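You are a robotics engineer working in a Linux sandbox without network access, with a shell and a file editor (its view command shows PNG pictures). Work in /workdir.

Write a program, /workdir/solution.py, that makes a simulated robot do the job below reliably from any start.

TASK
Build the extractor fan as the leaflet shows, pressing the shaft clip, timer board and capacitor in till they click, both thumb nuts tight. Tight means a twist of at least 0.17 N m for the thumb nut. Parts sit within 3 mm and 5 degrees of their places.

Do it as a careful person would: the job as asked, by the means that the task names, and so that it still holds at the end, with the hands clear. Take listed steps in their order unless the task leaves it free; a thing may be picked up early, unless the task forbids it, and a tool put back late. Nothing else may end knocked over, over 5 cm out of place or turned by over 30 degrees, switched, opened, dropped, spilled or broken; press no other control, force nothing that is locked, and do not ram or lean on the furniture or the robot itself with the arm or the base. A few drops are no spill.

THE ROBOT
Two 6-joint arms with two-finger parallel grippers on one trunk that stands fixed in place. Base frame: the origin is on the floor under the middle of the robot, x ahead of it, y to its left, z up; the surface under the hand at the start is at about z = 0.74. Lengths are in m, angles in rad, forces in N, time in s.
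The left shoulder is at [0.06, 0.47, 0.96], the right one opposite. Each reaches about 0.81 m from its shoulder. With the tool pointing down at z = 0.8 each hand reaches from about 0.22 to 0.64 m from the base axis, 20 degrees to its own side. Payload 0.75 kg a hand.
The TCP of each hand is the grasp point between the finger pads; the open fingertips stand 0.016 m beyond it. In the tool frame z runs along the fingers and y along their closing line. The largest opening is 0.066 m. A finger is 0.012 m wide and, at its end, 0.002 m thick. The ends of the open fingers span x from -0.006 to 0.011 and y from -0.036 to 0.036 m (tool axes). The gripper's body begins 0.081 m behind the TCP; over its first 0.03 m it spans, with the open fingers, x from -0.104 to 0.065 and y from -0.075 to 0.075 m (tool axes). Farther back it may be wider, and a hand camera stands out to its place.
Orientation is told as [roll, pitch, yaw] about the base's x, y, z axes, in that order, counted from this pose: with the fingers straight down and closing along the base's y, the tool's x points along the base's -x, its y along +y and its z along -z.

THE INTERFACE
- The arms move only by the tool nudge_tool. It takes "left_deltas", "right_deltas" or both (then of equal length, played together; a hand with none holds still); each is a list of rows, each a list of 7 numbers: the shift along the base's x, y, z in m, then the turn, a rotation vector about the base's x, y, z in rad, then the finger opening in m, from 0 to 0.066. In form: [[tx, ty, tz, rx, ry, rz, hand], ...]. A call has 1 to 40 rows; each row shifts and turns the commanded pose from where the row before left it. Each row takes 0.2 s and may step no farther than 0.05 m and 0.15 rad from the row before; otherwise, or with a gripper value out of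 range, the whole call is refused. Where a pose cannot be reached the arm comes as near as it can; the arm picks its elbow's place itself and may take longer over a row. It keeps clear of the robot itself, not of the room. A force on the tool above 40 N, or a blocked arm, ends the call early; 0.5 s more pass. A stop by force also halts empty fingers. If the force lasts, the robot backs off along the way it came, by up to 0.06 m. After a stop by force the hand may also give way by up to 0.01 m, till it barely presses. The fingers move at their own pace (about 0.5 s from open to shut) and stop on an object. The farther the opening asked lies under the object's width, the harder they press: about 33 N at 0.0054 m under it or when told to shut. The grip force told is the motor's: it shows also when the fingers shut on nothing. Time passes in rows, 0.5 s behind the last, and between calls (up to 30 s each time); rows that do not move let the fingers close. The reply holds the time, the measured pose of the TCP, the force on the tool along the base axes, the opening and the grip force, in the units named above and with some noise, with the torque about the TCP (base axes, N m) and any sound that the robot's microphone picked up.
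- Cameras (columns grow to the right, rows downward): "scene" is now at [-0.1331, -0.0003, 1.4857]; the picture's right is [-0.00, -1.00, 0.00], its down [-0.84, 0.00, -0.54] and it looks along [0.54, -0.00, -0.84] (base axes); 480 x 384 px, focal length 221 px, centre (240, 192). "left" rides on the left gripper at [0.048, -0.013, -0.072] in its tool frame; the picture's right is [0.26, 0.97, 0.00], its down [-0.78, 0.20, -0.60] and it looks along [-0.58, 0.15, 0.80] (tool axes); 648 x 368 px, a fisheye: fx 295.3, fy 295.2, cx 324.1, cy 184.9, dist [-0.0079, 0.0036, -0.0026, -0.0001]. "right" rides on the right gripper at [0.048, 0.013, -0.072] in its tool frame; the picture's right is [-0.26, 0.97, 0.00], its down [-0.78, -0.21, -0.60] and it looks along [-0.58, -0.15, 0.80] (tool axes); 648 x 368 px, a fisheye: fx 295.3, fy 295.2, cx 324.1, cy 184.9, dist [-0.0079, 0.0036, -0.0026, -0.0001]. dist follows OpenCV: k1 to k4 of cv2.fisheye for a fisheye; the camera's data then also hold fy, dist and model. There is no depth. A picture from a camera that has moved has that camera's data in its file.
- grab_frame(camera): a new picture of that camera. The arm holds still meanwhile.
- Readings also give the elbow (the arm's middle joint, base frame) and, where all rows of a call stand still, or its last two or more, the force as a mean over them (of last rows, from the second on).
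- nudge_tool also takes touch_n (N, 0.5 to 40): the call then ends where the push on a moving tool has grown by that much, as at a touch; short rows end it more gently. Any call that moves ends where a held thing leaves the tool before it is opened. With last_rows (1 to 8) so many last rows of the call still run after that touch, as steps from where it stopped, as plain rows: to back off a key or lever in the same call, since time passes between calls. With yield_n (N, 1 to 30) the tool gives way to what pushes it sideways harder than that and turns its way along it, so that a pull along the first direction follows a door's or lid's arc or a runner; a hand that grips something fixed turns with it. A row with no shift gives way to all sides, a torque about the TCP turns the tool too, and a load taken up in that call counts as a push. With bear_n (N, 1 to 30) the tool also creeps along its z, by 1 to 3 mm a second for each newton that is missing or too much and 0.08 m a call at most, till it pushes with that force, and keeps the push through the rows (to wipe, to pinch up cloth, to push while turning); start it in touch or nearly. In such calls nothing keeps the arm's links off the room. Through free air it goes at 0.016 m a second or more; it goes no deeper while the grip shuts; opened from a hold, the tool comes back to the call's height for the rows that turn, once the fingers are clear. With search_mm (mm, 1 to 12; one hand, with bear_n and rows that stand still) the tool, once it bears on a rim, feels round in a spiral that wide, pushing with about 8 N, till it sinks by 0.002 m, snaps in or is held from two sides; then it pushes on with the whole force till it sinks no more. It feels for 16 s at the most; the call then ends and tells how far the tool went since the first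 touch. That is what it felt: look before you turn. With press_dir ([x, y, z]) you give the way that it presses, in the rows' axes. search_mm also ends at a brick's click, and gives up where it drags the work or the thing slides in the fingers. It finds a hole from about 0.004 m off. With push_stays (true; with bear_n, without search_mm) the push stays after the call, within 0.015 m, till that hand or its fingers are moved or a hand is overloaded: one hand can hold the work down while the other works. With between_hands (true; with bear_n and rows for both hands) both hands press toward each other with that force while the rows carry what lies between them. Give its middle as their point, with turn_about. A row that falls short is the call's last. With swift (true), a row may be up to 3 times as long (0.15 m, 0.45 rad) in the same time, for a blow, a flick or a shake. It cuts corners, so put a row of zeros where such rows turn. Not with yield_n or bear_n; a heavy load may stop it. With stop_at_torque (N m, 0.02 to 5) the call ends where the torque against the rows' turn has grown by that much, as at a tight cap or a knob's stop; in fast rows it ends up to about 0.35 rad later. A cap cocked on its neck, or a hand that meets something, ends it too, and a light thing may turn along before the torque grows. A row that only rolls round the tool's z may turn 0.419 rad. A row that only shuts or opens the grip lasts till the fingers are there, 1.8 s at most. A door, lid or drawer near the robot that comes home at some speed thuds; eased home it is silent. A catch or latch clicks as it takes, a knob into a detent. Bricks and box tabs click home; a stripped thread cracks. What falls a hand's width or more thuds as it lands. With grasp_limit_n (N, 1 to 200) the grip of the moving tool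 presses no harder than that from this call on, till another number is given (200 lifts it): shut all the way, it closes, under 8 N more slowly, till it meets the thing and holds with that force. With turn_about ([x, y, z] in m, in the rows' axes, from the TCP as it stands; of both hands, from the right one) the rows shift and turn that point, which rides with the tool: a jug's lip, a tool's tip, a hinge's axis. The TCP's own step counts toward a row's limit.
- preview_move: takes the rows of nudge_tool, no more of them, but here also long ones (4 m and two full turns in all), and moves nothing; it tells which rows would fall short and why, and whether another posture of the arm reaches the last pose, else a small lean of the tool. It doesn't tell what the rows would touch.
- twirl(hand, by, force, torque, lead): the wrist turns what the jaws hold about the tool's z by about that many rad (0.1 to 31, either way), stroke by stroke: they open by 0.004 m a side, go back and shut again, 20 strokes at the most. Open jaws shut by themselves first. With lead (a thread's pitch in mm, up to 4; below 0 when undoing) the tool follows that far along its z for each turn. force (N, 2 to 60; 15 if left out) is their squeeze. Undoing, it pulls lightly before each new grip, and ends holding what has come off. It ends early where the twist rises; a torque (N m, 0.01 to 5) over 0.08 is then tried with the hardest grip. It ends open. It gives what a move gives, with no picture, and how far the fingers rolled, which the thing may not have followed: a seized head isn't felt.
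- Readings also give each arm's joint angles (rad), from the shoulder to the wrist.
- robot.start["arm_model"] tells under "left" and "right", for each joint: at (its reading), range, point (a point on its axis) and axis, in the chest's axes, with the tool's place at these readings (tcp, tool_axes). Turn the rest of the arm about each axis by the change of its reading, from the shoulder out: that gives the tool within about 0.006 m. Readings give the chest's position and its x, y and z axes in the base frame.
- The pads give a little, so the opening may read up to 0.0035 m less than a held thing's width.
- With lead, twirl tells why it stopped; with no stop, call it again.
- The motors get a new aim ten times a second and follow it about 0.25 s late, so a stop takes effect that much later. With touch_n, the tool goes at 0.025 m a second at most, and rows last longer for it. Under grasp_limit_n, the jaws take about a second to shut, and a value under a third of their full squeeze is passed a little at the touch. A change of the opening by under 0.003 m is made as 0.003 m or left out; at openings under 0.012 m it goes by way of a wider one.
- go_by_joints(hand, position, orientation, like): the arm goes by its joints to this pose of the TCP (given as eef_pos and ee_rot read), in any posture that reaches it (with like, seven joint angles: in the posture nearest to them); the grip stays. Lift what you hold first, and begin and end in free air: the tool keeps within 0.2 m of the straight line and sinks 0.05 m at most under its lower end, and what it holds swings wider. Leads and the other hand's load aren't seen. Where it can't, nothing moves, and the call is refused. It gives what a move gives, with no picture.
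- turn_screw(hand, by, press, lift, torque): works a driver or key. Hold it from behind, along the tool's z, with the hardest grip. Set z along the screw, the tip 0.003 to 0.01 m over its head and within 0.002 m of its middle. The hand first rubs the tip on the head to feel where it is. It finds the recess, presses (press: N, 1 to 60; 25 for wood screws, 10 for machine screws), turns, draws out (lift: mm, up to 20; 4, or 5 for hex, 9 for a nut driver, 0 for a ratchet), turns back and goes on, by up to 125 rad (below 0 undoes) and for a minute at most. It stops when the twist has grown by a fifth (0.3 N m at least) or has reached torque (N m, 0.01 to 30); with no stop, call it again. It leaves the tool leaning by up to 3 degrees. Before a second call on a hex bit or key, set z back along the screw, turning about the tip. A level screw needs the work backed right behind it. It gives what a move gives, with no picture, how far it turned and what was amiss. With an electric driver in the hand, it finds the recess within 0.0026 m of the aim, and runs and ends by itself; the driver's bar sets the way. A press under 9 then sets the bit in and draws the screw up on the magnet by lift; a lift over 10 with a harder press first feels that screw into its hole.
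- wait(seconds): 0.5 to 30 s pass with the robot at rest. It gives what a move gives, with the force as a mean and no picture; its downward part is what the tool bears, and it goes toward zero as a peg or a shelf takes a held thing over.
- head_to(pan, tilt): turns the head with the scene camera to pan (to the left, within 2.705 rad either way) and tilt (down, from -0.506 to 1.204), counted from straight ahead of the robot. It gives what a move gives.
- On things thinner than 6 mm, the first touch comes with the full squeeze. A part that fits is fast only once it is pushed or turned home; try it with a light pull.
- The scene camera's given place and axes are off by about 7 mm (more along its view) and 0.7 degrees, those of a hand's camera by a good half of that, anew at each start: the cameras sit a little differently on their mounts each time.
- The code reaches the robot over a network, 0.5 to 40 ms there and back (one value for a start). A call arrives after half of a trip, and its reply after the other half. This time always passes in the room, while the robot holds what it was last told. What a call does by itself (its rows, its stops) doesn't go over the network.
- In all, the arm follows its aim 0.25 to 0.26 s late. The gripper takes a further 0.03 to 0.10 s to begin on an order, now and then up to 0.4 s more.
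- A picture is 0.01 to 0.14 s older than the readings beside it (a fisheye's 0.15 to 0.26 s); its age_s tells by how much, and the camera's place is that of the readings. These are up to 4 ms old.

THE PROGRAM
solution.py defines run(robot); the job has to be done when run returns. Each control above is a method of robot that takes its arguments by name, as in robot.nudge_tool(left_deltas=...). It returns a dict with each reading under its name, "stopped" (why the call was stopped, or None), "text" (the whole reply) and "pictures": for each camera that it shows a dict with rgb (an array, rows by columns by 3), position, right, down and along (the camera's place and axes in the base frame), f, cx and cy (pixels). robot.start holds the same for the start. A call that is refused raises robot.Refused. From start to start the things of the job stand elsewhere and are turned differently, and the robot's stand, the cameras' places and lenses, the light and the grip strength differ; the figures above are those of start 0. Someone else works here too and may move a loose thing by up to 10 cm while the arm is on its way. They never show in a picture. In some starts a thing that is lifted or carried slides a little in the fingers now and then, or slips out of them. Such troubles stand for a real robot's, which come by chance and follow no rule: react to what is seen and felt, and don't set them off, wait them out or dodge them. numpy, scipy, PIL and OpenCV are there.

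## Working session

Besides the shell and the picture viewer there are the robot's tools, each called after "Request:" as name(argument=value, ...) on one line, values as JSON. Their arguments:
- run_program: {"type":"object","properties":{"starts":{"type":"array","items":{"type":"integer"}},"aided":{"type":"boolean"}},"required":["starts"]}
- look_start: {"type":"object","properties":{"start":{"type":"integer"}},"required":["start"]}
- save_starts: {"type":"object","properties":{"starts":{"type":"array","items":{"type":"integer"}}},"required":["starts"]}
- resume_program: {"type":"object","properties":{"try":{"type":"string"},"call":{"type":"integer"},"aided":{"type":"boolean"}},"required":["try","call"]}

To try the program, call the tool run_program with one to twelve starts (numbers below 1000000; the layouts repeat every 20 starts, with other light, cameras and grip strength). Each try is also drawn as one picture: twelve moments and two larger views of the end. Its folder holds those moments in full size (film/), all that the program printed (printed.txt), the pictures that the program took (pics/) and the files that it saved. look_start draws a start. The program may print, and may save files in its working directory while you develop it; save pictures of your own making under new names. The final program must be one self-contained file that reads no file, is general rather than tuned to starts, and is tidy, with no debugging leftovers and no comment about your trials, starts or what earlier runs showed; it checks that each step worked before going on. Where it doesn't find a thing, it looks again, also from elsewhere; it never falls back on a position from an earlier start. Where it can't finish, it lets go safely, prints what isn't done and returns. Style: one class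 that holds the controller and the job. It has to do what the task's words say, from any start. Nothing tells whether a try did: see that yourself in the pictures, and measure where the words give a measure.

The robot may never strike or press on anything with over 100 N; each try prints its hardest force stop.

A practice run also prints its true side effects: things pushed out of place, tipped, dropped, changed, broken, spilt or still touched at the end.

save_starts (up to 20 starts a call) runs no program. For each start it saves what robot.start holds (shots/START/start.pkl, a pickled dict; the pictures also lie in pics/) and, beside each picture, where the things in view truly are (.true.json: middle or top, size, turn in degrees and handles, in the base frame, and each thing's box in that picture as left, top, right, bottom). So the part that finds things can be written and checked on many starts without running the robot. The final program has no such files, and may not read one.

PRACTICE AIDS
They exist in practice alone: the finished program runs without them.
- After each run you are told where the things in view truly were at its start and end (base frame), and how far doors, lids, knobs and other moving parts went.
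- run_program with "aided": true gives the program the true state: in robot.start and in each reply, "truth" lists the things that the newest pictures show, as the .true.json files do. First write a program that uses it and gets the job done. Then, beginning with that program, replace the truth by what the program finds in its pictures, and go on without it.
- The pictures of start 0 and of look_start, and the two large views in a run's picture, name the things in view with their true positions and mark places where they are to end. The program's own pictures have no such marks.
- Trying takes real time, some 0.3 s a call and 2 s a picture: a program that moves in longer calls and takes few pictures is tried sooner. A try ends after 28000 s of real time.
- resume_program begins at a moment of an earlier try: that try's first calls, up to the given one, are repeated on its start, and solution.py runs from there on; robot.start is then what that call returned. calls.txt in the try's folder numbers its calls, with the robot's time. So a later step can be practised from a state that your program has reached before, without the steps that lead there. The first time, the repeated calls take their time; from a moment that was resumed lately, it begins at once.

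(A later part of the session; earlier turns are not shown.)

```bash
cd /workdir && python3 sm.py 040 2>&1 | cut -c1-260 | head -120; wc -l src/*.py
```

```text
## 040_start120
[110] find_parts: FAILED not found: cover
111 calls 299s cpu 201.0

true  | holdy
## 040_start121
[62] stand [315.  60.] -120.0 [] 22.39 
1078 calls 1823s cpu 161.73
moun:p-0,t-2,t2 flap:p0 moto:p-3 impe:p0 clip:p1,t2* boar:p0* capa:relay,p0* ring:p-1 filt:p-0 cove:p0 nut 1:relay,p1,T0.29@38 nut 2:relay,p0,T0.31@38
true  | holdy -0.0 0.4
## 040_start122
[64] stand [335.  90.] -15.0 ['motor'] 15.78 
[293] motor: SLID motor
[386] clip: SLID clip
1021 calls 1747s cpu 147.03
moun:p-0,t1,t1 flap:p1 moto:E-1/8,E-0/-8,p-1 impe:p0 clip:E-3/4,E-2/-4,p-0* boar:p0* capa:relay,relay,p-0* ring:p-0 filt:p-0 cove:p0 nut 1:p0,T0.36@38 nut 2:p0,T0.29@38
true cove 1.7/0 | holdy -0.1 -0.2
## 040_start123
[60] stand [315.  30.] -120.0 [] 17.44 
[147] mount: SLID mount
[230] flap: SLID flap
[642] cover: !! nudge_tool stopped in row 6 (right hand): the held thing left the tool; the commanded pose is now the measured one ['stopped in
[642] cover: LOST cover
[644] cover: found again cover [-1.21 -0.01  1.73]
[875] nut 2: !! nudge_tool stopped in row 7 (left hand): the held thing left the tool; the commanded pose is now the measured one ['stopped in 
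[875] nut 2: LOST nut 2 x2
[877] nut 2: found again nut 2 [19.98 94.51 -0.07]
[915] nut 2: NOT SEATED nut 2
[935] nut 2: found again nut 2 [ 186.83 -297.46  -72.71]
[935] nut 2: FAILED no hand gets at the nut 2 or at its place
936 calls 1535s cpu 134.61
moun:relay,p2,t-2,t2 flap:E-2/0,p-2 moto:p-2 impe:p0 clip:p0* boar:p-1* capa:relay,p2* ring:p-0 filt:p-0 cove:E3/1,p1 nut 1:p-0,T0.34@38 nut 2:E-2/-179,E-2/-179,E-3/-179,p-4,S5/0,S5/0,S5/0
true  | holdy 0.4 0.2
## 040_start124
[64] stand [335.  60.] -165.0 [] 18.91 
[384] board: SLID board
974 calls 1668s cpu 130.56
moun:p-0,t1 flap:p-1 moto:p-1 impe:p0 clip:p1* boar:p0* capa:relay,p0* ring:p-0 filt:p-0 cove:p0 nut 1:p-0,T0.28@38 nut 2:p-1,T0.27@39
true  | holdy 0.1 -0.1
## 040_start125
[66] stand [315.  60.] -120.0 ['clip'] 24.22 
[394] clip: SLID clip
[467] capacitor: LOST capacitor
[469] capacitor: found again capacitor [-36.06  22.22   0.02]
1031 calls 1764s cpu 153.26
moun:relay,p-0,t1 flap:p0 moto:p-3 impe:p-0 clip:p-0* boar:p1* capa:relay,relay,relay,p0* ring:p0 filt:p-0 cove:p0 nut 1:p0,T0.29@38 nut 2:p-2,T0.33@38
true  | holdy -0.2 -0.1
## 040_start126
[67] stand [335.  90.] 45.0 ['mount'] 23.45 
[102] place_housing: no clear pose housing x5
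[509] clip: !! nudge_tool stopped in row 6 (left hand): the held thing left the tool; the commanded pose is now the measured one ['stopped in 
[509] clip: LOST clip
[511] clip: found again clip [-34.38  19.65  -0.02]
[746] clip: FAILED the clip does not go into its seat
764 calls 1152s cpu 125.49
moun:p-0,t0 flap:p4,S5/3 moto:p-1 impe:p0 clip:relay,E0/-180,E0/-180,E0/-180,E1/-180,E1/-180,E-0/-180,E0/-180,E1/-180,E1/-179,E0/-180,E0/-180,E1/-180,E0/-180,E-0/-180,E0/-180,E-0/-180,E1/-178,peck13
true  | holdy -0.5 -0.1
## 040_start128
errors {'housing': 11, 'cover': 9, 'board': 12, 'flap': 13, 'ring': 11, 'impeller': 10, 'filter': 12, 'capacitor': 10, 'mount': 12, 'clip': 12, 'nut 1': 12, 'nut 2': 12, 'motor': 11, 'holder': 13}
[65] stand [315. 135.] 15.0 [] 21.43 
[359] clip: SLID clip
[642] nut 1: !! nudge_tool stopped in row 8 (left hand): the held thing left the tool; the commanded pose is now the measured one ['stopped in  x2
[642] nut 1: LOST nut 1 x2
[644] nut 1: found again nut 1 [-0.37  1.33  0.19] x2
998 calls 1710s cpu 148.0
moun:relay,p0,t1 flap:p2 moto:E-2/0,p-0 impe:p0 clip:E2/7,E-1/-7,E-1/-7,p1* boar:p2* capa:relay,p1* ring:E3/0,p-0 filt:p-1 cove:p0 nut 1:p1,T0.28@38 nut 2:p-0,T0.32@38
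true  | holdy 0.6 -0.8
## 040_start129
[64] stand [315. -60.] -90.0 ['filter'] 14.92 
1006 calls 1716s cpu 128.5
moun:p-1,t0 flap:p-1 moto:p-1 impe:p0 clip:p1* boar:p-0* capa:relay,p0* ring:p-0 filt:p-0 cove:p0 nut 1:relay,p-1,T0.35@38 nut 2:p-1,T0.32@39
true  | holdy 0.2 -0.3
## 040_start130
[68] stand [335. 120.] 30.0 [] 21.9 
[382] board: SLID board
1003 calls 1717s cpu 118.95
moun:p-1,t-0 flap:p-0,S3/2 moto:p-1 impe:p0 clip:p1* boar:E2/1,p1* capa:relay,relay,p1* ring:p-0 filt:relay,p-0 cove:p0 nut 1:p0,T0.33@38 nut 2:p0,T0.33@38
true  | holdy 0.1 0.2
## 040_start131
errors {'housing': 14, 'cover': 9, 'board': 10, 'flap': 8, 'ring': 13, 'impeller': 11, 'filter': 8, 'capacitor': 13, 'mount': 9, 'clip': 10, 'nut 1': 19, 'nut 2': 15, 'motor': 9, 'holder': 9}
[68] stand [335.   0.] -165.0 ['mount'] 21.43 
[426] board: SLID board
[499] capacitor: LOST capacitor
[501] capacitor: found again capacitor [  6.44 -38.42  -2.31]
[504] capacitor: FAILED no hand gets at the capacitor or at its place
505 calls 836s cpu 124.11
moun:p-0,t3 flap:p-2,S3/3 moto:p-2 impe:p-0 clip:p-0* boar:E5/0,E2/-0,E3/1,p3* capa:E4/0,E5/-1,relay
true impe 1.9/0 | holdy 0.5 -0.7
## 040_start135
errors {'housing': 10, 'cover': 9, 'board': 6, 'flap': 8, 'ring': 12, 'impeller': 10, 'filter': 10, 'capacitor': 11, 'mount': 15, 'nut 1': 12, 'nut 2': 12, 'motor': 8, 'holder': 7, 'clip': 13}
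[65] stand [335.  90.] 30.0 ['motor'] 26.6 
[389] clip: SLID clip
[432] board: SLID board
[472] capacitor: LOST capacitor x2
[474] capacitor: found again capacitor [ 2.78  9.64 -0.15]
[482] capacitor: found again capacitor [ -9.17 -23.85   0.1 ]
[729] nut 1: !! nudge_tool stopped in row 6 (left hand): the held thing left the tool; the commanded pose is now the measured one ['stopped in 
[729] nut 1: LOST nut 1
[731] nut 1: found again nut 1 [-0.61 -0.81  0.19]
1088 calls 1864s cpu 158.99
moun:relay,p-0,t-1,t2 flap:p-0 moto:p-2 impe:p0 clip:E-0/-4,E-1/-4,p1* boar:p1* capa:relay,relay,relay,relay,p0* ring:p-0 filt:E4/0,p-0 cove:p-1 nut 1:p-1,T0.27@38 nut 2:p-0,T0.24@39
true filt 2.5/0 | holdy 0.0 -0.3
   240 src/a_geom.py
   175 src/b_shapes.py
   183 src/c_fit.py
   149 src/cc_parts.py
   277 src/d_robot.py
   199 src/dd_survey.py
   173 src/de_plan.py
   220 src/e_handle.py
   288 src/f_job.py
  1904 total
```

```bash
cd /workdir && cat src/dd_survey.py src/c_fit.py
```

```text
    # ------------------------------------------------------------ finding things

    def vantage(self, hand, point, turn, lean, distance):
        """The reachable tool pose that shows a point most nearly from the wished side, slope and distance."""
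        choices = corners(turn * np.linspace(1, 0, 5), lean + np.arange(0, 1.05, 0.15), distance * 1.2 ** np.arange(6))
        choices = choices[np.argsort(norm((choices - (turn, lean, distance)) / (0.5, 0.25, 80), axis=1))]
        tools = np.array([tool_at(point, bearing(hand, point) + side, slope) @ pose((0.33 * far - 48, 0, 72 - 0.94 * far))
                          for side, slope, far in choices])
        heights, skin = widened(self.heights(), 20), np.vstack([finger_skin(OPEN)[::3], HAND_SKIN])
        for tool in tools[strain(hand, tools) < 2]:
            points = apply(tool, skin)
            if headroom(heights, points) > 25 and points[:, 2].min() > TABLE + 110:
                return tool
        return None

    def look_from(self, hand, tool):
        self.park(OTHER[hand])
        if not self.held[hand]:
            self.opening[hand] = OPEN
        self.travel(hand, tool)
        return self.look(hand)

    def survey(self, hand, turn=0.0):
        """Pictures of one side of the table."""
        side = 1 if hand == "left" else -1
        return [self.look_from(hand, within_reach(hand, tool_at((x, side * y, 1040), turn, lean))) for x, y, lean in SURVEY]

    def study_housing(self, hand, sides):
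        """Calibrates an arm by looking at the housing from several sides."""
        been = []
        for turn, lean in sides:
            tool = self.vantage(hand, self.where["housing"][:3, 3] + (0, 0, 40), turn, lean, 210)
            if tool is None or any(np.allclose(tool, other) for other in been):
                continue
            been.append(tool)
            rough = sum(s["hand"] == hand and s["stand"] == self.housing_moves for s in self.sightings) < 3
            seen = self.sight_housing(self.look_from(hand, tool), (12, 12, 6, 3, 3, 4) if rough else (3, 3, 3, 1, 1, 1), 3000 if rough else 600)
            self.note("study", hand, turn, lean, seen)

    def detect(self, views, name, slack=1.0):
        """Searches the pictures for a part, leaving out what is known; gives its place or None."""
        kind, masks = kind_of(name), []
        colour, filled, free, height = LOOKS[kind]
        lift = SEATS[name][0][2] if name in self.fitted else 0
        unknown = {name, "holder"} | (set(STANDING) if name in STANDING else set())
        unknown |= {"housing", *self.fitted} if name in ("housing", *self.fitted) else set()
        for view in views:
            masks.append(view["shown"].copy())
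            for other, place in self.where.items():
                if other not in unknown:
                    masks[-1] &= ~silhouette(view, apply(place, footprint(other)))
        best, best_merit, least = None, 0.0, 0.4 if len(views) <= 2 * len(SURVEY) else 0.32
        for spot, contrast in likely_spots(views, masks, colour, filled, free, height + lift):
            if contrast < best_merit / 2:
                break
            patch = spot + np.vstack([circle(filled), circle(filled / 2)])
            worth = [sample(mask.astype(np.float32), project(v["lens"], apply(inv(v["camera"]), patch))).mean()
                     - norm(spot - v["camera"][:3, 3]) / 1200 for v, mask in zip(views, masks)]
            chosen = [views[i] for i in np.argsort(worth)[::-1][:2] if worth[i] > max(max(worth) - 0.25, 0)]
            if not chosen:
                continue
            sigma = np.array([6 + filled / 12] * 2 + [1, 0.5, 0.5, 0]) * slack + (0, 0, 0, 0, 0, 12)
            fits = [self.match(chosen[0], name, raised(place, lift), sigma) for place in stances(name, *spot[:2])]
            fits = [max(fits, key=lambda f: f["found"] * f["match"])]
            fits += [self.match(view, name, fits[0]["place"], sigma * (0.6, 0.6, 1, 1, 1, 0.2)) for view in chosen[1:]]
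            match = np.mean([f["match"] for f in fits])
            self.note("candidate", name, spot[:2], contrast, [round(float(f["match"]), 2) for f in fits])
            if fits[0]["match"] > least and match > least - 0.05 and match * contrast > best_merit:
                best, best_merit = fits[0]["place"], match * contrast
        return best

    def beside_board(self, views, name):
        """Searches the pictures for a part in the holder's other slot; gives its place or None."""
        if "board" not in self.where:
            return None
        board = self.where["board"]
        views = sorted(views, key=lambda view: norm(view["camera"][:3, 3] - board[:3, 3]))[:6]
        places = [flat(*apply(board, (side, 0, 0))[:2], yaw_of(board) + np.pi / 2, TABLE + 10) for side in (-47, 47)]
        best = max((self.match(view, name, place, (4, 4, 1, 0.5, 0.5, 3)) for place in places for view in views),
                   key=lambda found: found["found"] * found["match"])
        return best["place"] if best["match"] > 0.5 else None

    def match(self, view, name, place, sigma, tries=600):
        axes = pose(apply(place, footprint(name).mean(0)))
        return fit(view, SHAPES[kind_of(name)], place, np.array(sigma, float), axes, self.blockers(view, name), tries)

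    def face(self, views, name):
        """Turns a part's place round if its marked face shows on the other side; tells how sure that is."""
        turn, points, normal, weights = MARKS[name]
        evidence = 0.0
        for view in views:
            found = self.match(view, name, self.where[name], (5, 5, 1, 0.5, 0.5, 2))
            for sign, place in ((1, found["place"]), (-1, found["place"] @ turn)):
                sight = apply(inv(place), view["camera"][:3, 3]) - points.mean(0)
                pixels = project(view["lens"], apply(inv(view["camera"]) @ place, points))
                if found["match"] > 0.45 and sight @ normal > 0.33 * norm(sight) \
                        and in_sight(view, apply(place, points), self.blockers(view, name)).all():
                    colour = np.median(sample(view["tints"], pixels), 0)
                    marked = np.clip(np.r_[colour, place[2, :3] @ normal, 1] @ weights, -1, 1)
                    self.note("face", name, sign, marked, sight @ normal / norm(sight))
                    evidence += sign * marked
        if evidence < 0:
            self.where[name] = self.where[name] @ turn
        return abs(evidence)

    def orient(self, views, name):
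        """Makes sure which way round a part lies, looking at it from the side if the pictures leave a doubt."""
        views, point = list(views), apply(self.where[name], MARKS[name][1].mean(0))
        hand = nearest_hand(point)
        normal = self.where[name][:3, :3] @ MARKS[name][2]
        turn = wrap(2 * (np.arctan2(normal[1], normal[0]) - bearing(hand, point))) / 2
        for side, lean in ((turn, 0.35), (turn - np.copysign(np.pi, turn), 0.35), (turn, 0.6), (0, 0)):
            if self.face(views, name) > 1.4:
                return
            tool = self.vantage(hand, point, side, lean, 170)
            if tool is not None:
                views.append(self.look_from(hand, tool))
        self.face(views, name)

    def find_parts(self):
        """Looks the table over, calibrates both arms on the housing and finds every part."""
        views = []
        for turn in (0.0, 0.7, -0.7):
            views += self.survey("left", turn) + self.survey("right", turn)
            if "housing" not in self.where:
                place = self.detect(views, "housing", 3.0)
                if place is None:
                    continue
                self.put("housing", flat(*place[:2, 3], yaw_of(place)))
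                for hand in HANDS:
                    self.study_housing(hand, SIDES)
                for view in views:
                    self.sight_housing(self.locate_view(view), (3, 3, 3, 1, 1, 1), 600)
                self.weed_sightings()
            for name in PARTS:
                for finder in (self.beside_board, self.detect)[name != "flap":]:
                    place = None if name in self.where else finder([self.locate_view(view) for view in views], name)
                    if place is not None:
                        self.put(name, place)
            if all(name in self.where for name in PARTS):
                break
        else:
            raise self.Failed("not found: " + ", ".join(name for name in PARTS if name not in self.where))
        self.place_holder()
        for name in MARKS:
            self.orient(views, name)
        for name in SEATS:
            point = apply(self.where[name], footprint(name).mean(0))
            hand = nearest_hand(point)
            tool = self.vantage(hand, point, 0, 0, 170) if span(hand, point) > 700 else None
            if tool is not None:
                self.spot(self.look_from(hand, tool), name, (8, 8, 1, 0.3, 0.3, 5))

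    def place_holder(self):
        """The holder lies between the flap and the board, which stand in it."""
        flap, board = self.where["flap"][:2, 3], self.where["board"][:2, 3]
        yaw = np.arctan2(*(board - flap)[::-1]) - np.pi / 2
        self.where["holder"] = flat(*(flap + board) / 2, yaw)
        if abs(wrap(yaw_of(self.where["flap"]) - yaw)) > np.pi / 2:
            self.where["flap"] = self.where["flap"] @ pose(turn=(0, 0, np.pi))

    def shift_holder(self, name, last):
        """Takes it that the holder, with what else stands in it, went along with a part that was moved."""
        turn = wrap(2 * (yaw_of(self.where[name]) - yaw_of(last))) / 2
        change = flat(*self.where[name][:2, 3], turn) @ inv(flat(*last[:2, 3]))
        for other in {"holder", *STANDING} - {name, *self.fitted}:
            self.where[other] = change @ self.where[other]

    def search(self, point):
        """Takes more and more pictures: first round about a point, then all over the table."""
        hand, views = nearest_hand(point), []
        for turn in (0, 0.9, -0.9):
            tool = self.vantage(hand, point, turn, 0, 300)
            if tool is not None:
                views.append(self.look_from(hand, tool))
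                yield views
        for each in (hand, OTHER[hand]):
            views += self.survey(each)
            yield views

    def find_again(self, name):
        """Looks for a thing that is not where it was; the closed fan is known by its cover."""
        sought = "cover" if name == "housing" and "cover" in self.fitted else name
        last = self.where[sought]
        for views in self.search(np.r_[apply(last, footprint(sought).mean(0))[:2], TABLE]):
            place = self.detect(views, sought, 2.0 if name == "housing" else 1.0)
            if place is None:
                continue
            self.note("found again", name, place[:3, 3] - last[:3, 3])
            if sought != name:
                place = max(equivalents(sought, place), key=lambda p: p[:3, 0] @ last[:3, 0]) @ inv(last) @ self.where[name]
            self.put(name, flat(*place[:2, 3], yaw_of(place)) if name == "housing" else place)
            if name in MARKS:
                self.orient(views, name)
            if name in STANDING and norm((last - self.where["holder"])[:2, 3]) < 40:
                self.shift_holder(name, last)
            return
        raise self.Failed(f"the {name} can't be found")

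# ---------------------------------------------------------------- fitting a model to a picture

def in_sight(view, points, blockers):
    """Which points lie in the picture with neither the fingers nor a blocker before them."""
    eye = view["camera"][:3, 3]
    free = in_frame(view["lens"], project(view["lens"], apply(inv(view["camera"]), points)))
    for where, solids, margin in [(view["tool"], view["fingers"], 0.8), *[(w, s, 0.3) for w, s in blockers]]:
        free &= ~hidden(apply(inv(where), points), apply(inv(where), eye), solids, margin)
    return free


def visible_edges(view, shape, place, blockers):
    """The edges of a shape at a place that the camera can see, in the base frame."""
    eye = apply(inv(place), view["camera"][:3, 3])
    edges = outline(shape, eye)
    edges = edges[~hidden(edges[:, :3], eye, shape["solids"])]
    points, turn = apply(place, edges[:, :3]), place[:3, :3].T
    return np.c_[points, edges[:, 3:6] @ turn, edges[:, 6:9] @ turn, edges[:, 9]][in_sight(view, points, blockers)]


def edge_pixels(view, edges):
    """Where edges lie in the picture: pixel, tangent, normal and half width."""
    local = inv(view["camera"])
    centre, ahead, aside = (project(view["lens"], apply(local, edges[:, :3] + shift))
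                            for shift in (0, edges[:, 3:6] * 0.5, edges[:, 6:9]))
    tangent = (ahead - centre) / (norm(ahead - centre, axis=1)[:, None] + 1e-9)
    normal = np.c_[-tangent[:, 1], tangent[:, 0]]
    half = ((aside - centre) * normal).sum(1)
    normal *= np.where(half < 0, -1, 1)[:, None]
    return centre, tangent, normal, np.where(edges[:, 9] <= SLOT, np.abs(half).clip(1), 0)


def find_edges(view, edges, reach):
    """The strongest fitting edge near each model edge: its pixel, normal, offset and weight."""
    centre, tangent, normal, half = edge_pixels(view, edges)
    offsets = np.arange(-reach, reach + 0.01, 0.5)

    def slope(shift):
        spots = centre[:, None] + (offsets + shift[:, None])[..., None] * normal[:, None]
        return sum(sample(view["features"], spots + (along * tangent + 0.7 * normal)[:, None])
                   - sample(view["features"], spots + (along * tangent - 0.7 * normal)[:, None])
                   for along in (-1.3, 0, 1.3)) / 3

    kind = edges[:, 9:].astype(int)
    change = slope(-half) - (slope(half) * (kind <= SLOT)[..., None] if (kind <= SLOT).any() else 0)
    strength = np.where(kind == STEP, norm(change, axis=2), (change * CONTRAST[kind]).sum(2))
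    peaks = (strength[:, 1:-1] >= strength[:, :-2]) & (strength[:, 1:-1] >= strength[:, 2:])
    merit = peaks * np.sqrt(strength[:, 1:-1].clip(0)) * np.exp(-0.7 * (offsets[1:-1] / reach) ** 2)
    best, each = merit.argmax(1) + 1, np.arange(len(edges))
    before, top, after = (strength[each, best + k] for k in (-1, 0, 1))
    offset = offsets[best] + 0.25 * np.clip((before - after) / (before - 2 * top + after - 1e-9), -2, 2)
    weight = np.clip((top - 3) / 12, 0, 1) * (merit.max(1) > 0)
    return centre + normal * offset[:, None], normal, offset, weight


def shifted(place, axes, change):
    return axes @ pose(change[:3], change[3:]) @ inv(axes) @ place


def refine(view, shape, prior, sigma, axes, blockers, change, reaches):
    """Gauss-Newton steps on a change of the prior place, given in axes and held back by sigma."""
    local = inv(view["camera"])
    information, found, count = np.zeros((6, 6)), 0.0, 0
    for reach in reaches:
        place = shifted(prior, axes, change)
        edges = visible_edges(view, shape, place, blockers)
        count = len(edges)
        if count < 8:
            break
        target, normal, _, weight = find_edges(view, edges, reach)
        own = apply(inv(place), edges[:, :3])

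        def across(trial):
            return (project(view["lens"], apply(local @ shifted(prior, axes, trial), own)) * normal).sum(1)

        goal, start, first = (target * normal).sum(1), across(change), change
        steps = np.array([1e-2] * 3 + [1e-4] * 3)
        jacobian = np.stack([(across(change + d) - start) / s for d, s in zip(np.diag(steps), steps)], 1)
        for scale in (0.5, 0.3, 0.2, 0.2):
            miss = goal - start - jacobian @ (change - first)
            trust = weight / (1 + (miss / (scale * reach)) ** 2) ** 2 * (4 / reach ** 2)
            information = jacobian.T @ (jacobian * trust[:, None])
            change = change + np.linalg.solve(information + np.diag(sigma ** -2.0),
                                              jacobian.T @ (trust * miss) - change / sigma ** 2)
        found = (weight * np.exp(-(miss / shape["fuzz"]) ** 2)).sum()
    return {"place": shifted(prior, axes, change), "change": change, "information": information,
            "found": found, "match": found / max(count, 20)}


def guesses(view, shape, prior, sigma, axes, blockers, tries):
    """Promising changes of the prior place, from a random search on a blurred picture."""
    edges = visible_edges(view, shape, prior, blockers)
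    if len(edges) < 8:
        return []
    edges = edges[::1 + len(edges) // 160]
    _, _, normal, half = edge_pixels(view, edges)
    own, local = apply(inv(axes), edges[:, :3]), inv(view["camera"]) @ axes
    kind, random = edges[:, 9].astype(int), np.random.default_rng(0)

    def scores(changes, blur):
        image = cv2.GaussianBlur(view["features"], (0, 0), blur)
        moved = own @ Rotation.from_rotvec(changes[:, 3:]).as_matrix().transpose(0, 2, 1) + changes[:, None, :3]
        pixels = project(view["lens"], apply(local, moved))
        step = normal * (half + 1.6 * blur)[:, None]
        low, middle, high = (sample(image, pixels + k * step) for k in (-1, 0, 1))
        ridge, slope = (((change * CONTRAST[kind]).sum(2)) for change in (2 * middle - low - high, high - low))
        strength = np.where(kind <= SLOT, ridge - np.abs(slope) / 2, np.where(kind == STEP, norm(high - low, axis=2), slope) / 2)
        return (np.tanh(strength.clip(0) / 20) * in_frame(view["lens"], pixels)).mean(1) \
            - 0.004 * ((changes / sigma) ** 2).sum(1)

    changes = random.normal(size=(tries, 6)) * sigma
    changes = changes[np.argsort(-scores(changes, 2.5))[:12]]
    for spread, blur in ((0.3, 2.5), (0.2, 2.0), (0.12, 1.6), (0.07, 1.2)):
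        near = changes[:, None] + random.normal(size=(12, tries // 30, 6)) * sigma * spread
        near[:, 0] = changes
        merit = scores(near.reshape(-1, 6), blur).reshape(12, -1)
        changes = near[np.arange(12), merit.argmax(1)]
    return list(changes[np.argsort(-merit.max(1))[:4]])


def fit(view, shape, prior, sigma, axes=None, blockers=(), tries=0):
    """The place near the prior where the shape matches the picture best.

    sigma tells how far it may be shifted (mm) and turned (degrees) along and about the given axes."""
    sigma = np.r_[sigma[:3], np.radians(sigma[3:])]
    axes = prior if axes is None else axes
    starts = [np.zeros(6)] + (guesses(view, shape, prior, sigma, axes, blockers, tries) if tries else [])
    fits = [refine(view, shape, prior, sigma, axes, blockers, start, (6, 4, 2.5, 2)) for start in starts]
    return max(fits, key=lambda f: f["found"] - 0.3 * ((f["change"] / sigma) ** 2).sum())


# ---------------------------------------------------------------- searching pictures by colour

WOOD = (0, 0, -0.15)


def silhouette(view, points):
    """The pixels that the hull of these points covers."""
    mask = np.zeros(view["rgb"].shape[:2], np.uint8)
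    pixels = project(view["lens"], apply(inv(view["camera"]), points))
    return cv2.fillConvexPoly(mask, cv2.convexHull(np.round(pixels).astype(np.int32)), 1) > 0


def tints(view):
    """Warmth, greenness and brightness of each pixel against the table's, and which pixels show the room."""
    red, green, blue = cv2.split(np.log(cv2.GaussianBlur(view["rgb"].astype(np.float32), (0, 0), 0.8) + 8))
    colours = np.dstack([red - blue, green - (red + blue) / 2, (red + green + blue) / 3])
    shown = in_frame(view["lens"], np.dstack(np.mgrid[:368, :648][::-1]), 6)
    for half in np.split(finger_skin(view["width"]), 2):
        for z in range(16, -70, -8):
            shown &= ~silhouette(view, apply(view["tool"], half[np.abs(half[:, 2] - z + 4) < 9] * (1.15, 1, 1)))
    pixels = project(view["lens"], apply(inv(view["camera"]), corners(range(200, 720, 10), range(-400, 650, 10), (TABLE,))))
    table = sample(colours, pixels[sample(shown.astype(np.float32), pixels) > 0.9])
    return colours - np.median(table[table[:, 0] >= np.median(table[:, 0])], 0), shown


def likeness(colours, colour):
    return np.exp(-(((colours - np.float32(colour)) / np.float32([0.33, 0.13, 0.8])) ** 2).sum(-1))


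def likely_spots(views, masks, colour, filled, free, height, count=30):
    """The spots on the table where the pictures most look like a patch of this colour and size."""
    step = 6 if filled > 60 else 3 if filled > 12 else 2
    grid = np.mgrid[100:900:step, -620:860:step, 1:2].transpose(1, 2, 3, 0)[:, :, 0] * (1, 1, TABLE + height)
    radius = norm(np.mgrid[-free - 12:free + 13:step, -free - 12:free + 13:step], axis=0)
    kernels = [(radius <= filled).astype(np.float32), ((radius >= free) & (radius <= free + 12)).astype(np.float32)]
    sums = np.zeros(grid.shape[:2] + (3,), np.float32)
    for view, mask in zip(views, masks):
        x, y, z = view["camera"][:3, 3]
        near = np.hypot(grid[:, :1, 0] - x, grid[:1, :, 1] - y) < 1.4 * (z - TABLE)
        layers = np.dstack([likeness(view["tints"], colour) * mask, likeness(view["tints"], WOOD) * mask, mask])
        sums[near] += sample(layers, project(view["lens"], apply(inv(view["camera"]), grid[near])))
    inside, around = (cv2.filter2D(sums, -1, k / k.sum()) for k in kernels)
    inside, around = (share[..., :2] / (share[..., 2:] + 0.2) for share in (inside, around))
    merit = (inside - around)[..., 0] * np.minimum(1.5 * around[..., 1], 1) ** 2 * (grid[..., 0] > 190) * (grid[..., 0] < 790)
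    spots = []
    while len(spots) < count and merit.max() > 0.06:
        spot = grid.reshape(-1, 3)[merit.argmax()]
        spots.append((spot, merit.max()))
        merit[norm(grid - spot, axis=2) < max(filled, 20)] = 0
    return spots
```

```bash
cd /workdir && cat src/cc_parts.py src/e_handle.py
```

```text
# ---------------------------------------------------------------- how the parts are held and where they go
# Per part: the width between the fingers, the height of the fingertips on it, the squeeze (N), and in how many
# turns about its axis it is the same.
HANDLING = {"housing": (4, 40, 200, 1), "mount": (4, 10, 15, 24), "flap": (3, 51, 200, 1), "motor": (6, 25, 200, 24),
            "impeller": (16, 5, 200, 24), "clip": (15, 2.5, 200, 24), "capacitor": (25, 36, 200, 24),
            "board": (1.6, 43, 200, 1), "ring": (52, 4.5, 20, 24), "filter": (58, 4, 20, 24),
            "cover": (34.5, 28.5, 200, 2), "nut": (24, 3, 200, 24)}
# Per part, in the leaflet's order: where it sits in the housing, how far above that it may first meet its seat, below
# which height it has surely entered, and how hard it is pressed in (N).
SEATS = {"mount": ((*AXIS, 4), 8, 4.5, 10), "flap": ((-48.9, 64.1, 4), 51, 42, 8),
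         "motor": ((*AXIS, 4), 18, 14, 18), "impeller": ((*AXIS, 26), 24, 20, 12),
         "clip": ((*AXIS, 41), 9, 5.5, 20), "board": ((60, -34, 6), 17, 10.5, 20),
         "capacitor": ((*SOCKET, 4), 17, 13.5, 20), "ring": ((*AXIS, 50.3), 6, 2.5, 5),
         "filter": ((*AXIS, 53), 12, 8, 5), "cover": ((0, 0, 46), 15, 11, 6),
         "nut 1": ((*STUDS[0], 77.3), 7, 3.5, 3), "nut 2": ((*STUDS[1], 77.3), 7, 3.5, 3)}
CLICKING = ("clip", "board", "capacitor")
STANDING = ("flap", "board")
NUTS = ("nut 1", "nut 2")
# Per part, in the order in which they are looked for: its colour against the table's (warmth, greenness,
# brightness), a radius that it fills, one that it leaves free, and the height at which that holds.
LOOKS = {"housing": ((-0.53, -0.04, 0.4), 70, 125, 30), "cover": ((-0.53, -0.04, 0.6), 72, 122, 22),
         "board": ((-0.5, 0.23, 0), 10, 32, 50), "flap": ((0.35, 0.16, 0.15), 10, 32, 45),
         "ring": ((-0.6, -0.05, 0.3), 50, 57, 3), "impeller": ((-1.2, -0.03, 0.1), 34, 44, 12),
         "filter": ((-0.55, -0.04, 0.5), 25, 33, 12), "capacitor": ((-0.55, -0.05, 0.65), 15, 33, 15),
         "mount": ((-0.4, -0.05, -0.55), 23, 29, 10), "clip": ((0.4, -0.42, 0), 6, 12, 7),
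         "nut": ((-0.55, -0.04, 0.6), 10, 17, 10), "motor": ((-0.42, -0.05, 0.3), 17, 24, 16)}
PARTS = (*list(LOOKS)[:-2], *NUTS, "motor")
# For parts whose outline is the same both ways round: the half turn, points on the marked face, its normal, and
# weights (of the three tints, of how much the face looks up, and of 1) whose sum is positive for the marked face.
MARKS = {"capacitor": (pose((0, 0, 54), (np.pi, 0, 0)), circle(5, 54, count=8), UP, (0, 0, -3, 3, -2.25)),
         "board": (pose(turn=(0, 0, np.pi)), corners((1,), (-16, -12, -8, 8, 12, 16), (21, 25, 29)), (1, 0, 0),
                   (0, -5, 0, 0, 1.5))}
# How far a part may lie from where it was taken (mm and degrees along and about the tool's axes), and after a slide.
PLAY = {"housing": (3, 1, 2, 2, 4, 4), "cover": (0.8, 0.6, 1, 1, 1.5, 1.5), "mount": (1, 0.6, 1, 1.5, 2, 1.5)}
FIRM, SLIDE = (0.6, 0.5, 0.9, 0.5, 1, 0.5), (2.5, 0, 5, 0, 12, 0)
RELAY_COST, LEEWAY = 1.5, 3.0
TIGHT, SNUG, STROKE, PITCH, THREAD = 0.28, 0.215, 2.2, 0.8, 5.0
PECKS = np.vstack([np.zeros((2, 3)), circle(1.0, count=5), circle(2.0, count=8)])
DRIFTS = [pose(shift, (0, 0, turn)) for shift, turn in zip(circle(10, count=4), (0.12, -0.12, -0.12, 0.12))]
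LEANS = (0, 0.2, 0.4, 0.6, 0.75, 0.9)
SURVEY = ((290, 100, -0.3), (440, 170, -0.2), (540, 280, 0.15), (440, 380, -0.3), (440, 560, -0.3), (290, 500, -0.3))
SIDES = ((0, 0.1), (0, 0.5), (0.7, 0.45), (0.9, 0), (1.9, 0), (-0.7, 0.45), (-0.9, 0), (-1.9, 0))
LYING = pose((0, 0, 12.5), (0, np.pi / 2, 0)) @ pose((0, 0, -27))
PLATFORM = [box((0, 192), (-620, 620), (0, 108))]
LEAFLET = [box((x, x + 20), (-700, 500), (0, 2 * (x - 750))) for x in range(770, 900, 20)]


def kind_of(name):
    return name.split()[0]


@cache
def footprint(name):
    """Points on a part's outside, close enough together to check it against the map."""
    points = np.vstack([corner for _, corner in SHAPES[kind_of(name)]["solids"]])
    low, high = points.min(0), points.max(0)
    grid = corners(*[np.linspace(a, b, int((b - a) / 10) + 2) for a, b in zip(low[:2], high[:2])], (low[2], high[2]))
    if name != "holder" and HANDLING[kind_of(name)][3] > 2:
        grid = np.vstack([grid[norm(grid[:, :2], axis=1) < high[0]], circle(high[0], low[2], count=24),
                          circle(high[0], high[2], count=24)])
    return grid


def pinch(tips, heading, lean, ahead=2.0):
    """The tool pose that has the pads round an upright line, with the fingertips reaching down to this point of it."""
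    return tool_at(tips + (7 * np.cos(lean) + 5.5 * abs(np.sin(lean))) * UP, heading, lean) @ pose((-ahead, 0, -9))


@cache
def grasps(name):
    """The ways to hold a part: the tool's pose in the part's frame, the width between the fingers and a cost."""
    kind = kind_of(name)
    width, tips = HANDLING[kind][:2]

    def grasp(x, y, heading, lean, cost=0.0):
        return pinch((x, y, tips), heading, lean, 0 if kind == "nut" else 2), width, cost

    if kind == "housing":
        return [grasp(AXIS[0] + 54 * np.cos(a), 54 * np.sin(a), a + side, lean, 1.5 * a * a)
                for a in np.linspace(-0.9, 0.9, 7) for side in (-np.pi / 2, np.pi / 2) for lean in LEANS[:5]]
    if kind in STANDING:
        along = 0 if kind == "flap" else np.pi / 2
        return [grasp(0, 0, along + flip, lean) for flip in (0, np.pi) for lean in (-0.4, -0.2, *LEANS[:5])]
    if kind == "capacitor":
        tip, slopes = pose((-2, 0, -10)), np.radians((-142, -135, -125, -110, -90, -70, -55, -45, -38))
        return [grasp(0, 0, 0, 0),
                *[(tool_at((0, 0, z), 0, side * slope) @ tip, width, abs(z - 30) / 40)
                  for z in (30, 14, 44) for slope in slopes for side in (-1, 1)],
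                *[(pose((0, 0, 27), (0, 0, turn)) @ pose(turn=(side * np.pi / 2, 0, 0)) @ raised(tip, -short), 54, 0.5 + short / 3)
                  for turn in (0, np.pi / 24) for side in (-1, 1) for short in (0, 6)],
                *[(pose((0, 0, z), (skew, 0, 0)) @ tool_at((0, 0, 0), 0, slope) @ tip, 54, 3 + 3 * abs(skew))
                  for z in (14, 40) for skew in (-0.8, -0.4, 0.4, 0.8) for slope in (*slopes[[0, -1]], *-slopes[[0, -1]])]]
    if kind == "mount":
        return [grasp(0, 21, 0, lean) for lean in LEANS]
    if kind == "cover":
        return [grasp(0, 0, heading, lean) for heading in np.arange(12) * np.pi / 12 for lean in (*LEANS, 1.0)]
    return [grasp(0, 0, 0, lean) for lean in LEANS]


def tampers(name):
    """The ways to press on a fitted part with the shut fingertips, as grasps of the housing."""
    top = np.add(SEATS[name][0], footprint(name)[:, 2].max() * UP)
    headings = (0, np.pi) if name == "board" else np.arange(12) * np.pi / 6
    return [(tool_at(top, heading, lean) @ pose((-2, 0, -TIP)), 0.0, 0.0) for heading in headings for lean in (0, 0.2)]


def levellers(angle):
    """The ways to take the wall of the fitted mount at about this angle, as grasps of the housing."""
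    return [(pinch((AXIS[0] + 20.5 * np.cos(a), 20.5 * np.sin(a), 14), a + side, lean), 12.5, 3 * abs(a - angle))
            for a in angle + np.linspace(-1.5, 1.5, 11) for side in (-np.pi / 2, np.pi / 2) for lean in LEANS[:3]]


@cache
def braces(name):
    """Tool poses in the housing's frame that hold the other stud, out of the way of a hand that turns this nut."""
    x, y, _ = SEATS[name][0]
    tools = [pinch((-x, -y, 75.3), heading, lean) for heading in np.arange(24) * np.pi / 12 for lean in (0.2, 0.4, 0.6, 0.75)]
    return np.array([tool for tool in tools if norm(apply(tool, HAND_SKIN)[:, :2] - (x, y), axis=1).min() > 132])


def equivalents(name, place):
    count = HANDLING[kind_of(name)][3]
    return np.array([place @ pose(turn=(0, 0, 2 * np.pi * i / count)) for i in range(count)])


def rests(name, x, y):
    """The ways in which a part can lie at a spot on the table."""
    turns = np.arange(12) * np.pi / 6
    if name == "capacitor":
        return [flat(x, y)] + [flat(x, y, yaw) @ LYING for yaw in turns]
    if name in ("cover", "housing"):
        return [flat(x, y, yaw) for yaw in turns[:6 if name == "cover" else 12]]
    return [] if name in STANDING else [flat(x, y)]


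def free_places(name, heights):
    """Places on the table, within reach, where a part could be put down."""
    heights, step = widened(heights, 22), 60 if name in ("cover", "housing", "capacitor") else 30
    places = [place for x in range(240, 560, step) for y in range(-420, 421, step) for place in rests(name, x, y)]
    return [place for place in places if headroom(heights, apply(place, footprint(name))) > -1]


def stances(name, x, y):
    """The ways in which a part may be found at a spot."""
    if name in STANDING:
        return [flat(x, y, yaw, TABLE + 10) for yaw in np.arange(6) * np.pi / 6]
    return rests(name, x, y)[:7] if name == "capacitor" else rests(name, x, y)

    # ------------------------------------------------------------ keeping track

    def blockers(self, view, *without):
        if "cover" in without and "cover" in self.fitted:
            without = set(without) | {"housing", *self.fitted} - set(NUTS)
        things = [(place, SHAPES[kind_of(name)]["solids"]) for name, place in self.where.items()
                  if name not in without and norm(place[:2, 3] - view["camera"][:2, 3]) < 350]
        held = self.held[view["hand"]]
        if held and held[0] not in without:
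            things.append((view["tool"] @ held[1], SHAPES[kind_of(held[0])]["solids"]))
        return things

    def seat(self, name):
        """Where a part belongs; one that goes onto another goes where the top of that was seen."""
        point = np.array(SEATS[name][0], float)
        point[2] -= min(self.turned.get(name, 0) * PITCH / (2 * np.pi), THREAD)
        base = {"impeller": "motor", "clip": "impeller", "filter": "ring"}.get(name)
        if base in self.fitted:
            point[:2] = apply(inv(self.where["housing"]) @ self.where[base], (0, 0, footprint(base)[:, 2].max()))[:2]
        return self.where["housing"] @ pose(point)

    def put(self, name, place):
        """Notes where a part is; what is fitted goes along with the housing."""
        if name == "housing" and name in self.where:
            for other in self.fitted:
                self.where[other] = place @ inv(self.where[name]) @ self.where[other]
        self.where[name] = place

    def spot(self, view, name, sigma, least=0.4):
        """Measures a part that lies near its known place; tells whether it is there."""
        found = self.match(view, name, self.where[name], sigma)
        self.note("spot", name, found)
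        if found["match"] > least:
            self.put(name, found["place"])
        return found["match"] > least

    def spot_housing(self, view, sigma):
        """Measures the housing, by its cover once that is on; tells whether it is there."""
        if "cover" not in self.fitted:
            return self.spot(view, "housing", sigma)
        before = self.where["cover"]
        seen = self.spot(view, "cover", sigma)
        change, self.where["cover"] = self.where["cover"] @ inv(before), before
        self.put("housing", change @ self.where["housing"])
        return seen

    def lose(self, hand):
        """Notes that a part has left the hand."""
        name, hold = self.held[hand]
        self.where[name], self.held[hand] = flat(*(self.tool(hand) @ hold)[:2, 3]), None
        raise self.Lost(name)

    def fit_hold(self, view, hold, sigma, tries=600):
        """Measures the part in the fingers, near a supposed hold."""
        name, tool = self.held[view["hand"]][0], view["tool"]
        found = fit(view, SHAPES[kind_of(name)], tool @ hold, sigma, tool @ pose((2, 0, 9)), self.blockers(view, name), tries)
        return {**found, "hold": inv(tool) @ found["place"]}

    def check_hold(self, hand, view):
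        """Measures how the part lies in the fingers: about as it was taken, unless two pictures show that it slid."""
        name = self.held[hand][0]
        width, play = HANDLING[kind_of(name)][0], np.array(PLAY.get(name, FIRM), float)
        found, slid = self.fit_hold(view, self.taken[hand], play), self.fit_hold(view, self.taken[hand], play + SLIDE, 3000)
        self.note("hold", name, found, "slid", slid)
        if slid["match"] > max(0.5, found["match"] + 0.15) and slid["found"] > 1.2 * found["found"] + 4:
            self.move(hand, within_reach(hand, raised(view["tool"], 30)), 8)
            view = self.look(hand)
            found, slid = (self.fit_hold(view, hold, play) for hold in (self.taken[hand], slid["hold"]))
            self.note("hold again", name, found, "slid", slid)
            if slid["match"] > max(0.45, found["match"] + 0.1) and slid["found"] > 1.15 * found["found"] + 2:
                found, self.taken[hand] = slid, slid["hold"]
                self.note("SLID", name)
        if self.width(hand) < width / 3 and (width > 5 or found["match"] < 0.4):
            self.lose(hand)
        if found["match"] > 0.3:
            self.held[hand] = name, found["hold"]

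    # ------------------------------------------------------------ handling

    def park(self, hand):
        target = tool_at((300, 540 if hand == "left" else -540, 960), 0)
        if norm(self.tool(hand)[:3, 3] - target[:3, 3]) > 40:
            self.travel(hand, target)

    def load(self, hand):
        return self.reading[hand + "_mean force"][2]

    def gap(self, hand, target):
        return self.tool(hand)[2, 3] - target[2, 3]

    def lower(self, hand, target, force=5.0, step=4.0):
        """Goes down toward the target till something bears that force; tells how far above it the tool stays."""
        free, gaps = self.load(hand), [np.inf, np.inf, self.gap(hand, target)]
        while gaps[-1] > 0.3 and gaps[-3] - gaps[-1] > 0.3 and self.load(hand) - free < force:
            self.move(hand, raised(target, max(gaps[-1] - step, -1)), 1.5, learn=False)
            gaps.append(self.gap(hand, target))
            self.note("lower", self.tool(hand)[:3, 3] - target[:3, 3], self.reading[hand + "_mean force"])
        return gaps[-1]

    def bear(self, hand, target, force):
        """Presses down ever harder, following what gives way, till a click; tells how far above the target it ends."""
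        level, gap = 0.0, self.gap(hand, target)
        for _ in range(12):
            if self.clicked or gap < -4:
                break
            before, level, last = level, min(level + 6, force), gap
            self.press(hand, raised(target, gap), level, 3, before)
            gap = self.gap(hand, target)
            self.note("bear", level, self.tool(hand)[:3, 3] - target[:3, 3], self.reading[hand + "_mean force"])
            if before == force and last - gap < 0.3:
                break
        if level:
            self.press(hand, self.tool(hand), 1, 2, level)
        return gap

    def pick(self, hand, name, grip):
        """Takes a part, looking at it on the way, and lifts it a little; one that lies askew is only squared up."""
        tool = self.options(hand, name, self.where[name], self.maps(name), [grip])[1][0]
        hold = inv(tool) @ self.where[name]
        rise = apply(self.where[name], footprint(name))[:, 2].max() + 6 - apply(tool, (7, 0, TIP))[2]
        slant = 1.3 if name in STANDING else 0.3
        if not self.spot(self.look_from(hand, within_reach(hand, raised(tool, rise + 18))), name, (6, 6, 1, slant, slant, 4)):
            raise self.Lost(name)
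        self.opening[hand] = min(OPEN, grip[1] + 14)
        self.settle(hand, raised(self.where[name] @ inv(hold), rise), 1.0, 3)
        if not self.spot(self.look(hand), name, (1.5, 1.5, 1, 0.3, 0.3, 1), 0.3):
            raise self.Lost(name)
        tool = self.where[name] @ inv(hold)
        self.move(hand, raised(tool, 3), 6)
        self.settle(hand, tool, 0.6, 4)
        self.grip(hand, 0, HANDLING[kind_of(name)][2])
        if 0.3 < abs(hold[1, 2]) < 0.9:
            self.let_go(hand)
            raise self.Lost(name)
        self.source[hand] = self.tool(hand)
        offset = twist_of(inv(self.source[hand]) @ tool) * (1, 0, 1, 0, 1, 0)
        self.taken[hand] = pose(offset[:3], offset[3:]) @ hold
        self.held[hand] = name, self.taken[hand]
        del self.where[name]
        self.note("grip", name, self.width(hand), self.reading[hand + "_finger_force"], twist_of(inv(tool) @ self.tool(hand)))
        self.move(hand, within_reach(hand, raised(self.tool(hand), 30)), 6)
        self.check_hold(hand, self.look(hand))

    def let_go(self, hand, room=9.0):
        self.grip(hand, self.width(hand) + room)
        self.move(hand, within_reach(hand, raised(self.tool(hand), 35)), 8)

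    def release(self, hand):
        name, hold = self.held[hand]
        self.where[name], self.held[hand] = self.tool(hand) @ hold, None
        self.let_go(hand)

    def actual_grasp(self, hand):
        return inv(self.held[hand][1]), self.width(hand), 0.0

    def posed(self, hand, place):
        """The best of the like places for the part in the hand; None if the hand gets at none of them."""
        name, hold = self.held[hand]
        cost, tool = self.options(hand, name, place, margins(self.heights() - LEEWAY), [self.actual_grasp(hand)], 8.0)
        if np.isfinite(cost[0]):
            return tool[0] @ hold
        self.note("no clear pose", name)
        return None if rests(name, 0, 0) else place

    def set_down(self, hand, place=None):
        """Puts the held part on the table: at this place if the hand gets there, else at a free one or at its last."""
        name = self.held[hand][0]
        place = None if place is None else self.posed(hand, place)
        if place is None:
            rest = self.best_rest(name, self.heights(), [self.actual_grasp(hand)], [hand])
            place = None if rest is None else self.posed(hand, rest)
        if place is None:
            self.put_back(hand)
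            raise self.Lost(name)
        self.travel(hand, within_reach(hand, raised(place, 24) @ inv(self.held[hand][1])))
        self.check_hold(hand, self.look(hand))
        tool = place @ inv(self.held[hand][1])
        self.settle(hand, raised(tool, 4), 1.0, 3)
        self.lower(hand, raised(tool, -3), 7 if name == "housing" else 3, 3)
        self.release(hand)
        self.where[name] = place

    def put_back(self, hand):
        """Returns the held part to where it was taken."""
        tool = self.source[hand]
        self.travel(hand, within_reach(hand, raised(tool, 40)))
        self.settle(hand, raised(tool, 25), 0.6, 4)
        self.lower(hand, raised(tool, -2), 7 if self.held[hand][0] == "housing" else 3, 3)
        self.release(hand)

    def make_way(self, name):
        """Moves a neighbour aside if no hand gets at the part otherwise."""
        place = self.where[name]
        if np.isfinite(self.rate(name, place, self.maps(name)).min()):
            return
        for other in sorted(self.where, key=lambda n: norm(self.where[n][:2, 3] - place[:2, 3])):
            if other not in (name, "housing", "holder", *STANDING, *self.fitted) \
                    and np.isfinite(self.rate(name, place, self.maps(name, other)).min()):
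                return self.put_aside(other, flat(*place[:2, 3]), [drum(170, 0, 5)])

    def put_aside(self, name, place, solids):
        """Moves a part off the ground that these solids cover."""
        rest = self.best_rest(name, np.maximum(self.heights(name), relief([(place, solids)])))
        if rest is None:
            raise self.Failed(f"there is no room to put the {name} aside")
        self.set_down(self.bring(name, rest, False), rest)

    def bring(self, name, goal, seated):
        """Takes a part, regrasping it as needed, till a hand holds it in a way fit for the goal; gives that hand."""
        self.make_way(name)
        for _ in range(6):
            hand, grip, place, final = self.route(name, goal, seated)
            if final and name == "cover" and seated:
                self.preview_seat(hand, grip)
            self.pick(hand, name, grip)
            if final and self.posed(hand, goal) is not None:
                return hand
            self.set_down(hand, None if final else place)
        raise self.Failed(f"the {name} could not be brought near")
```

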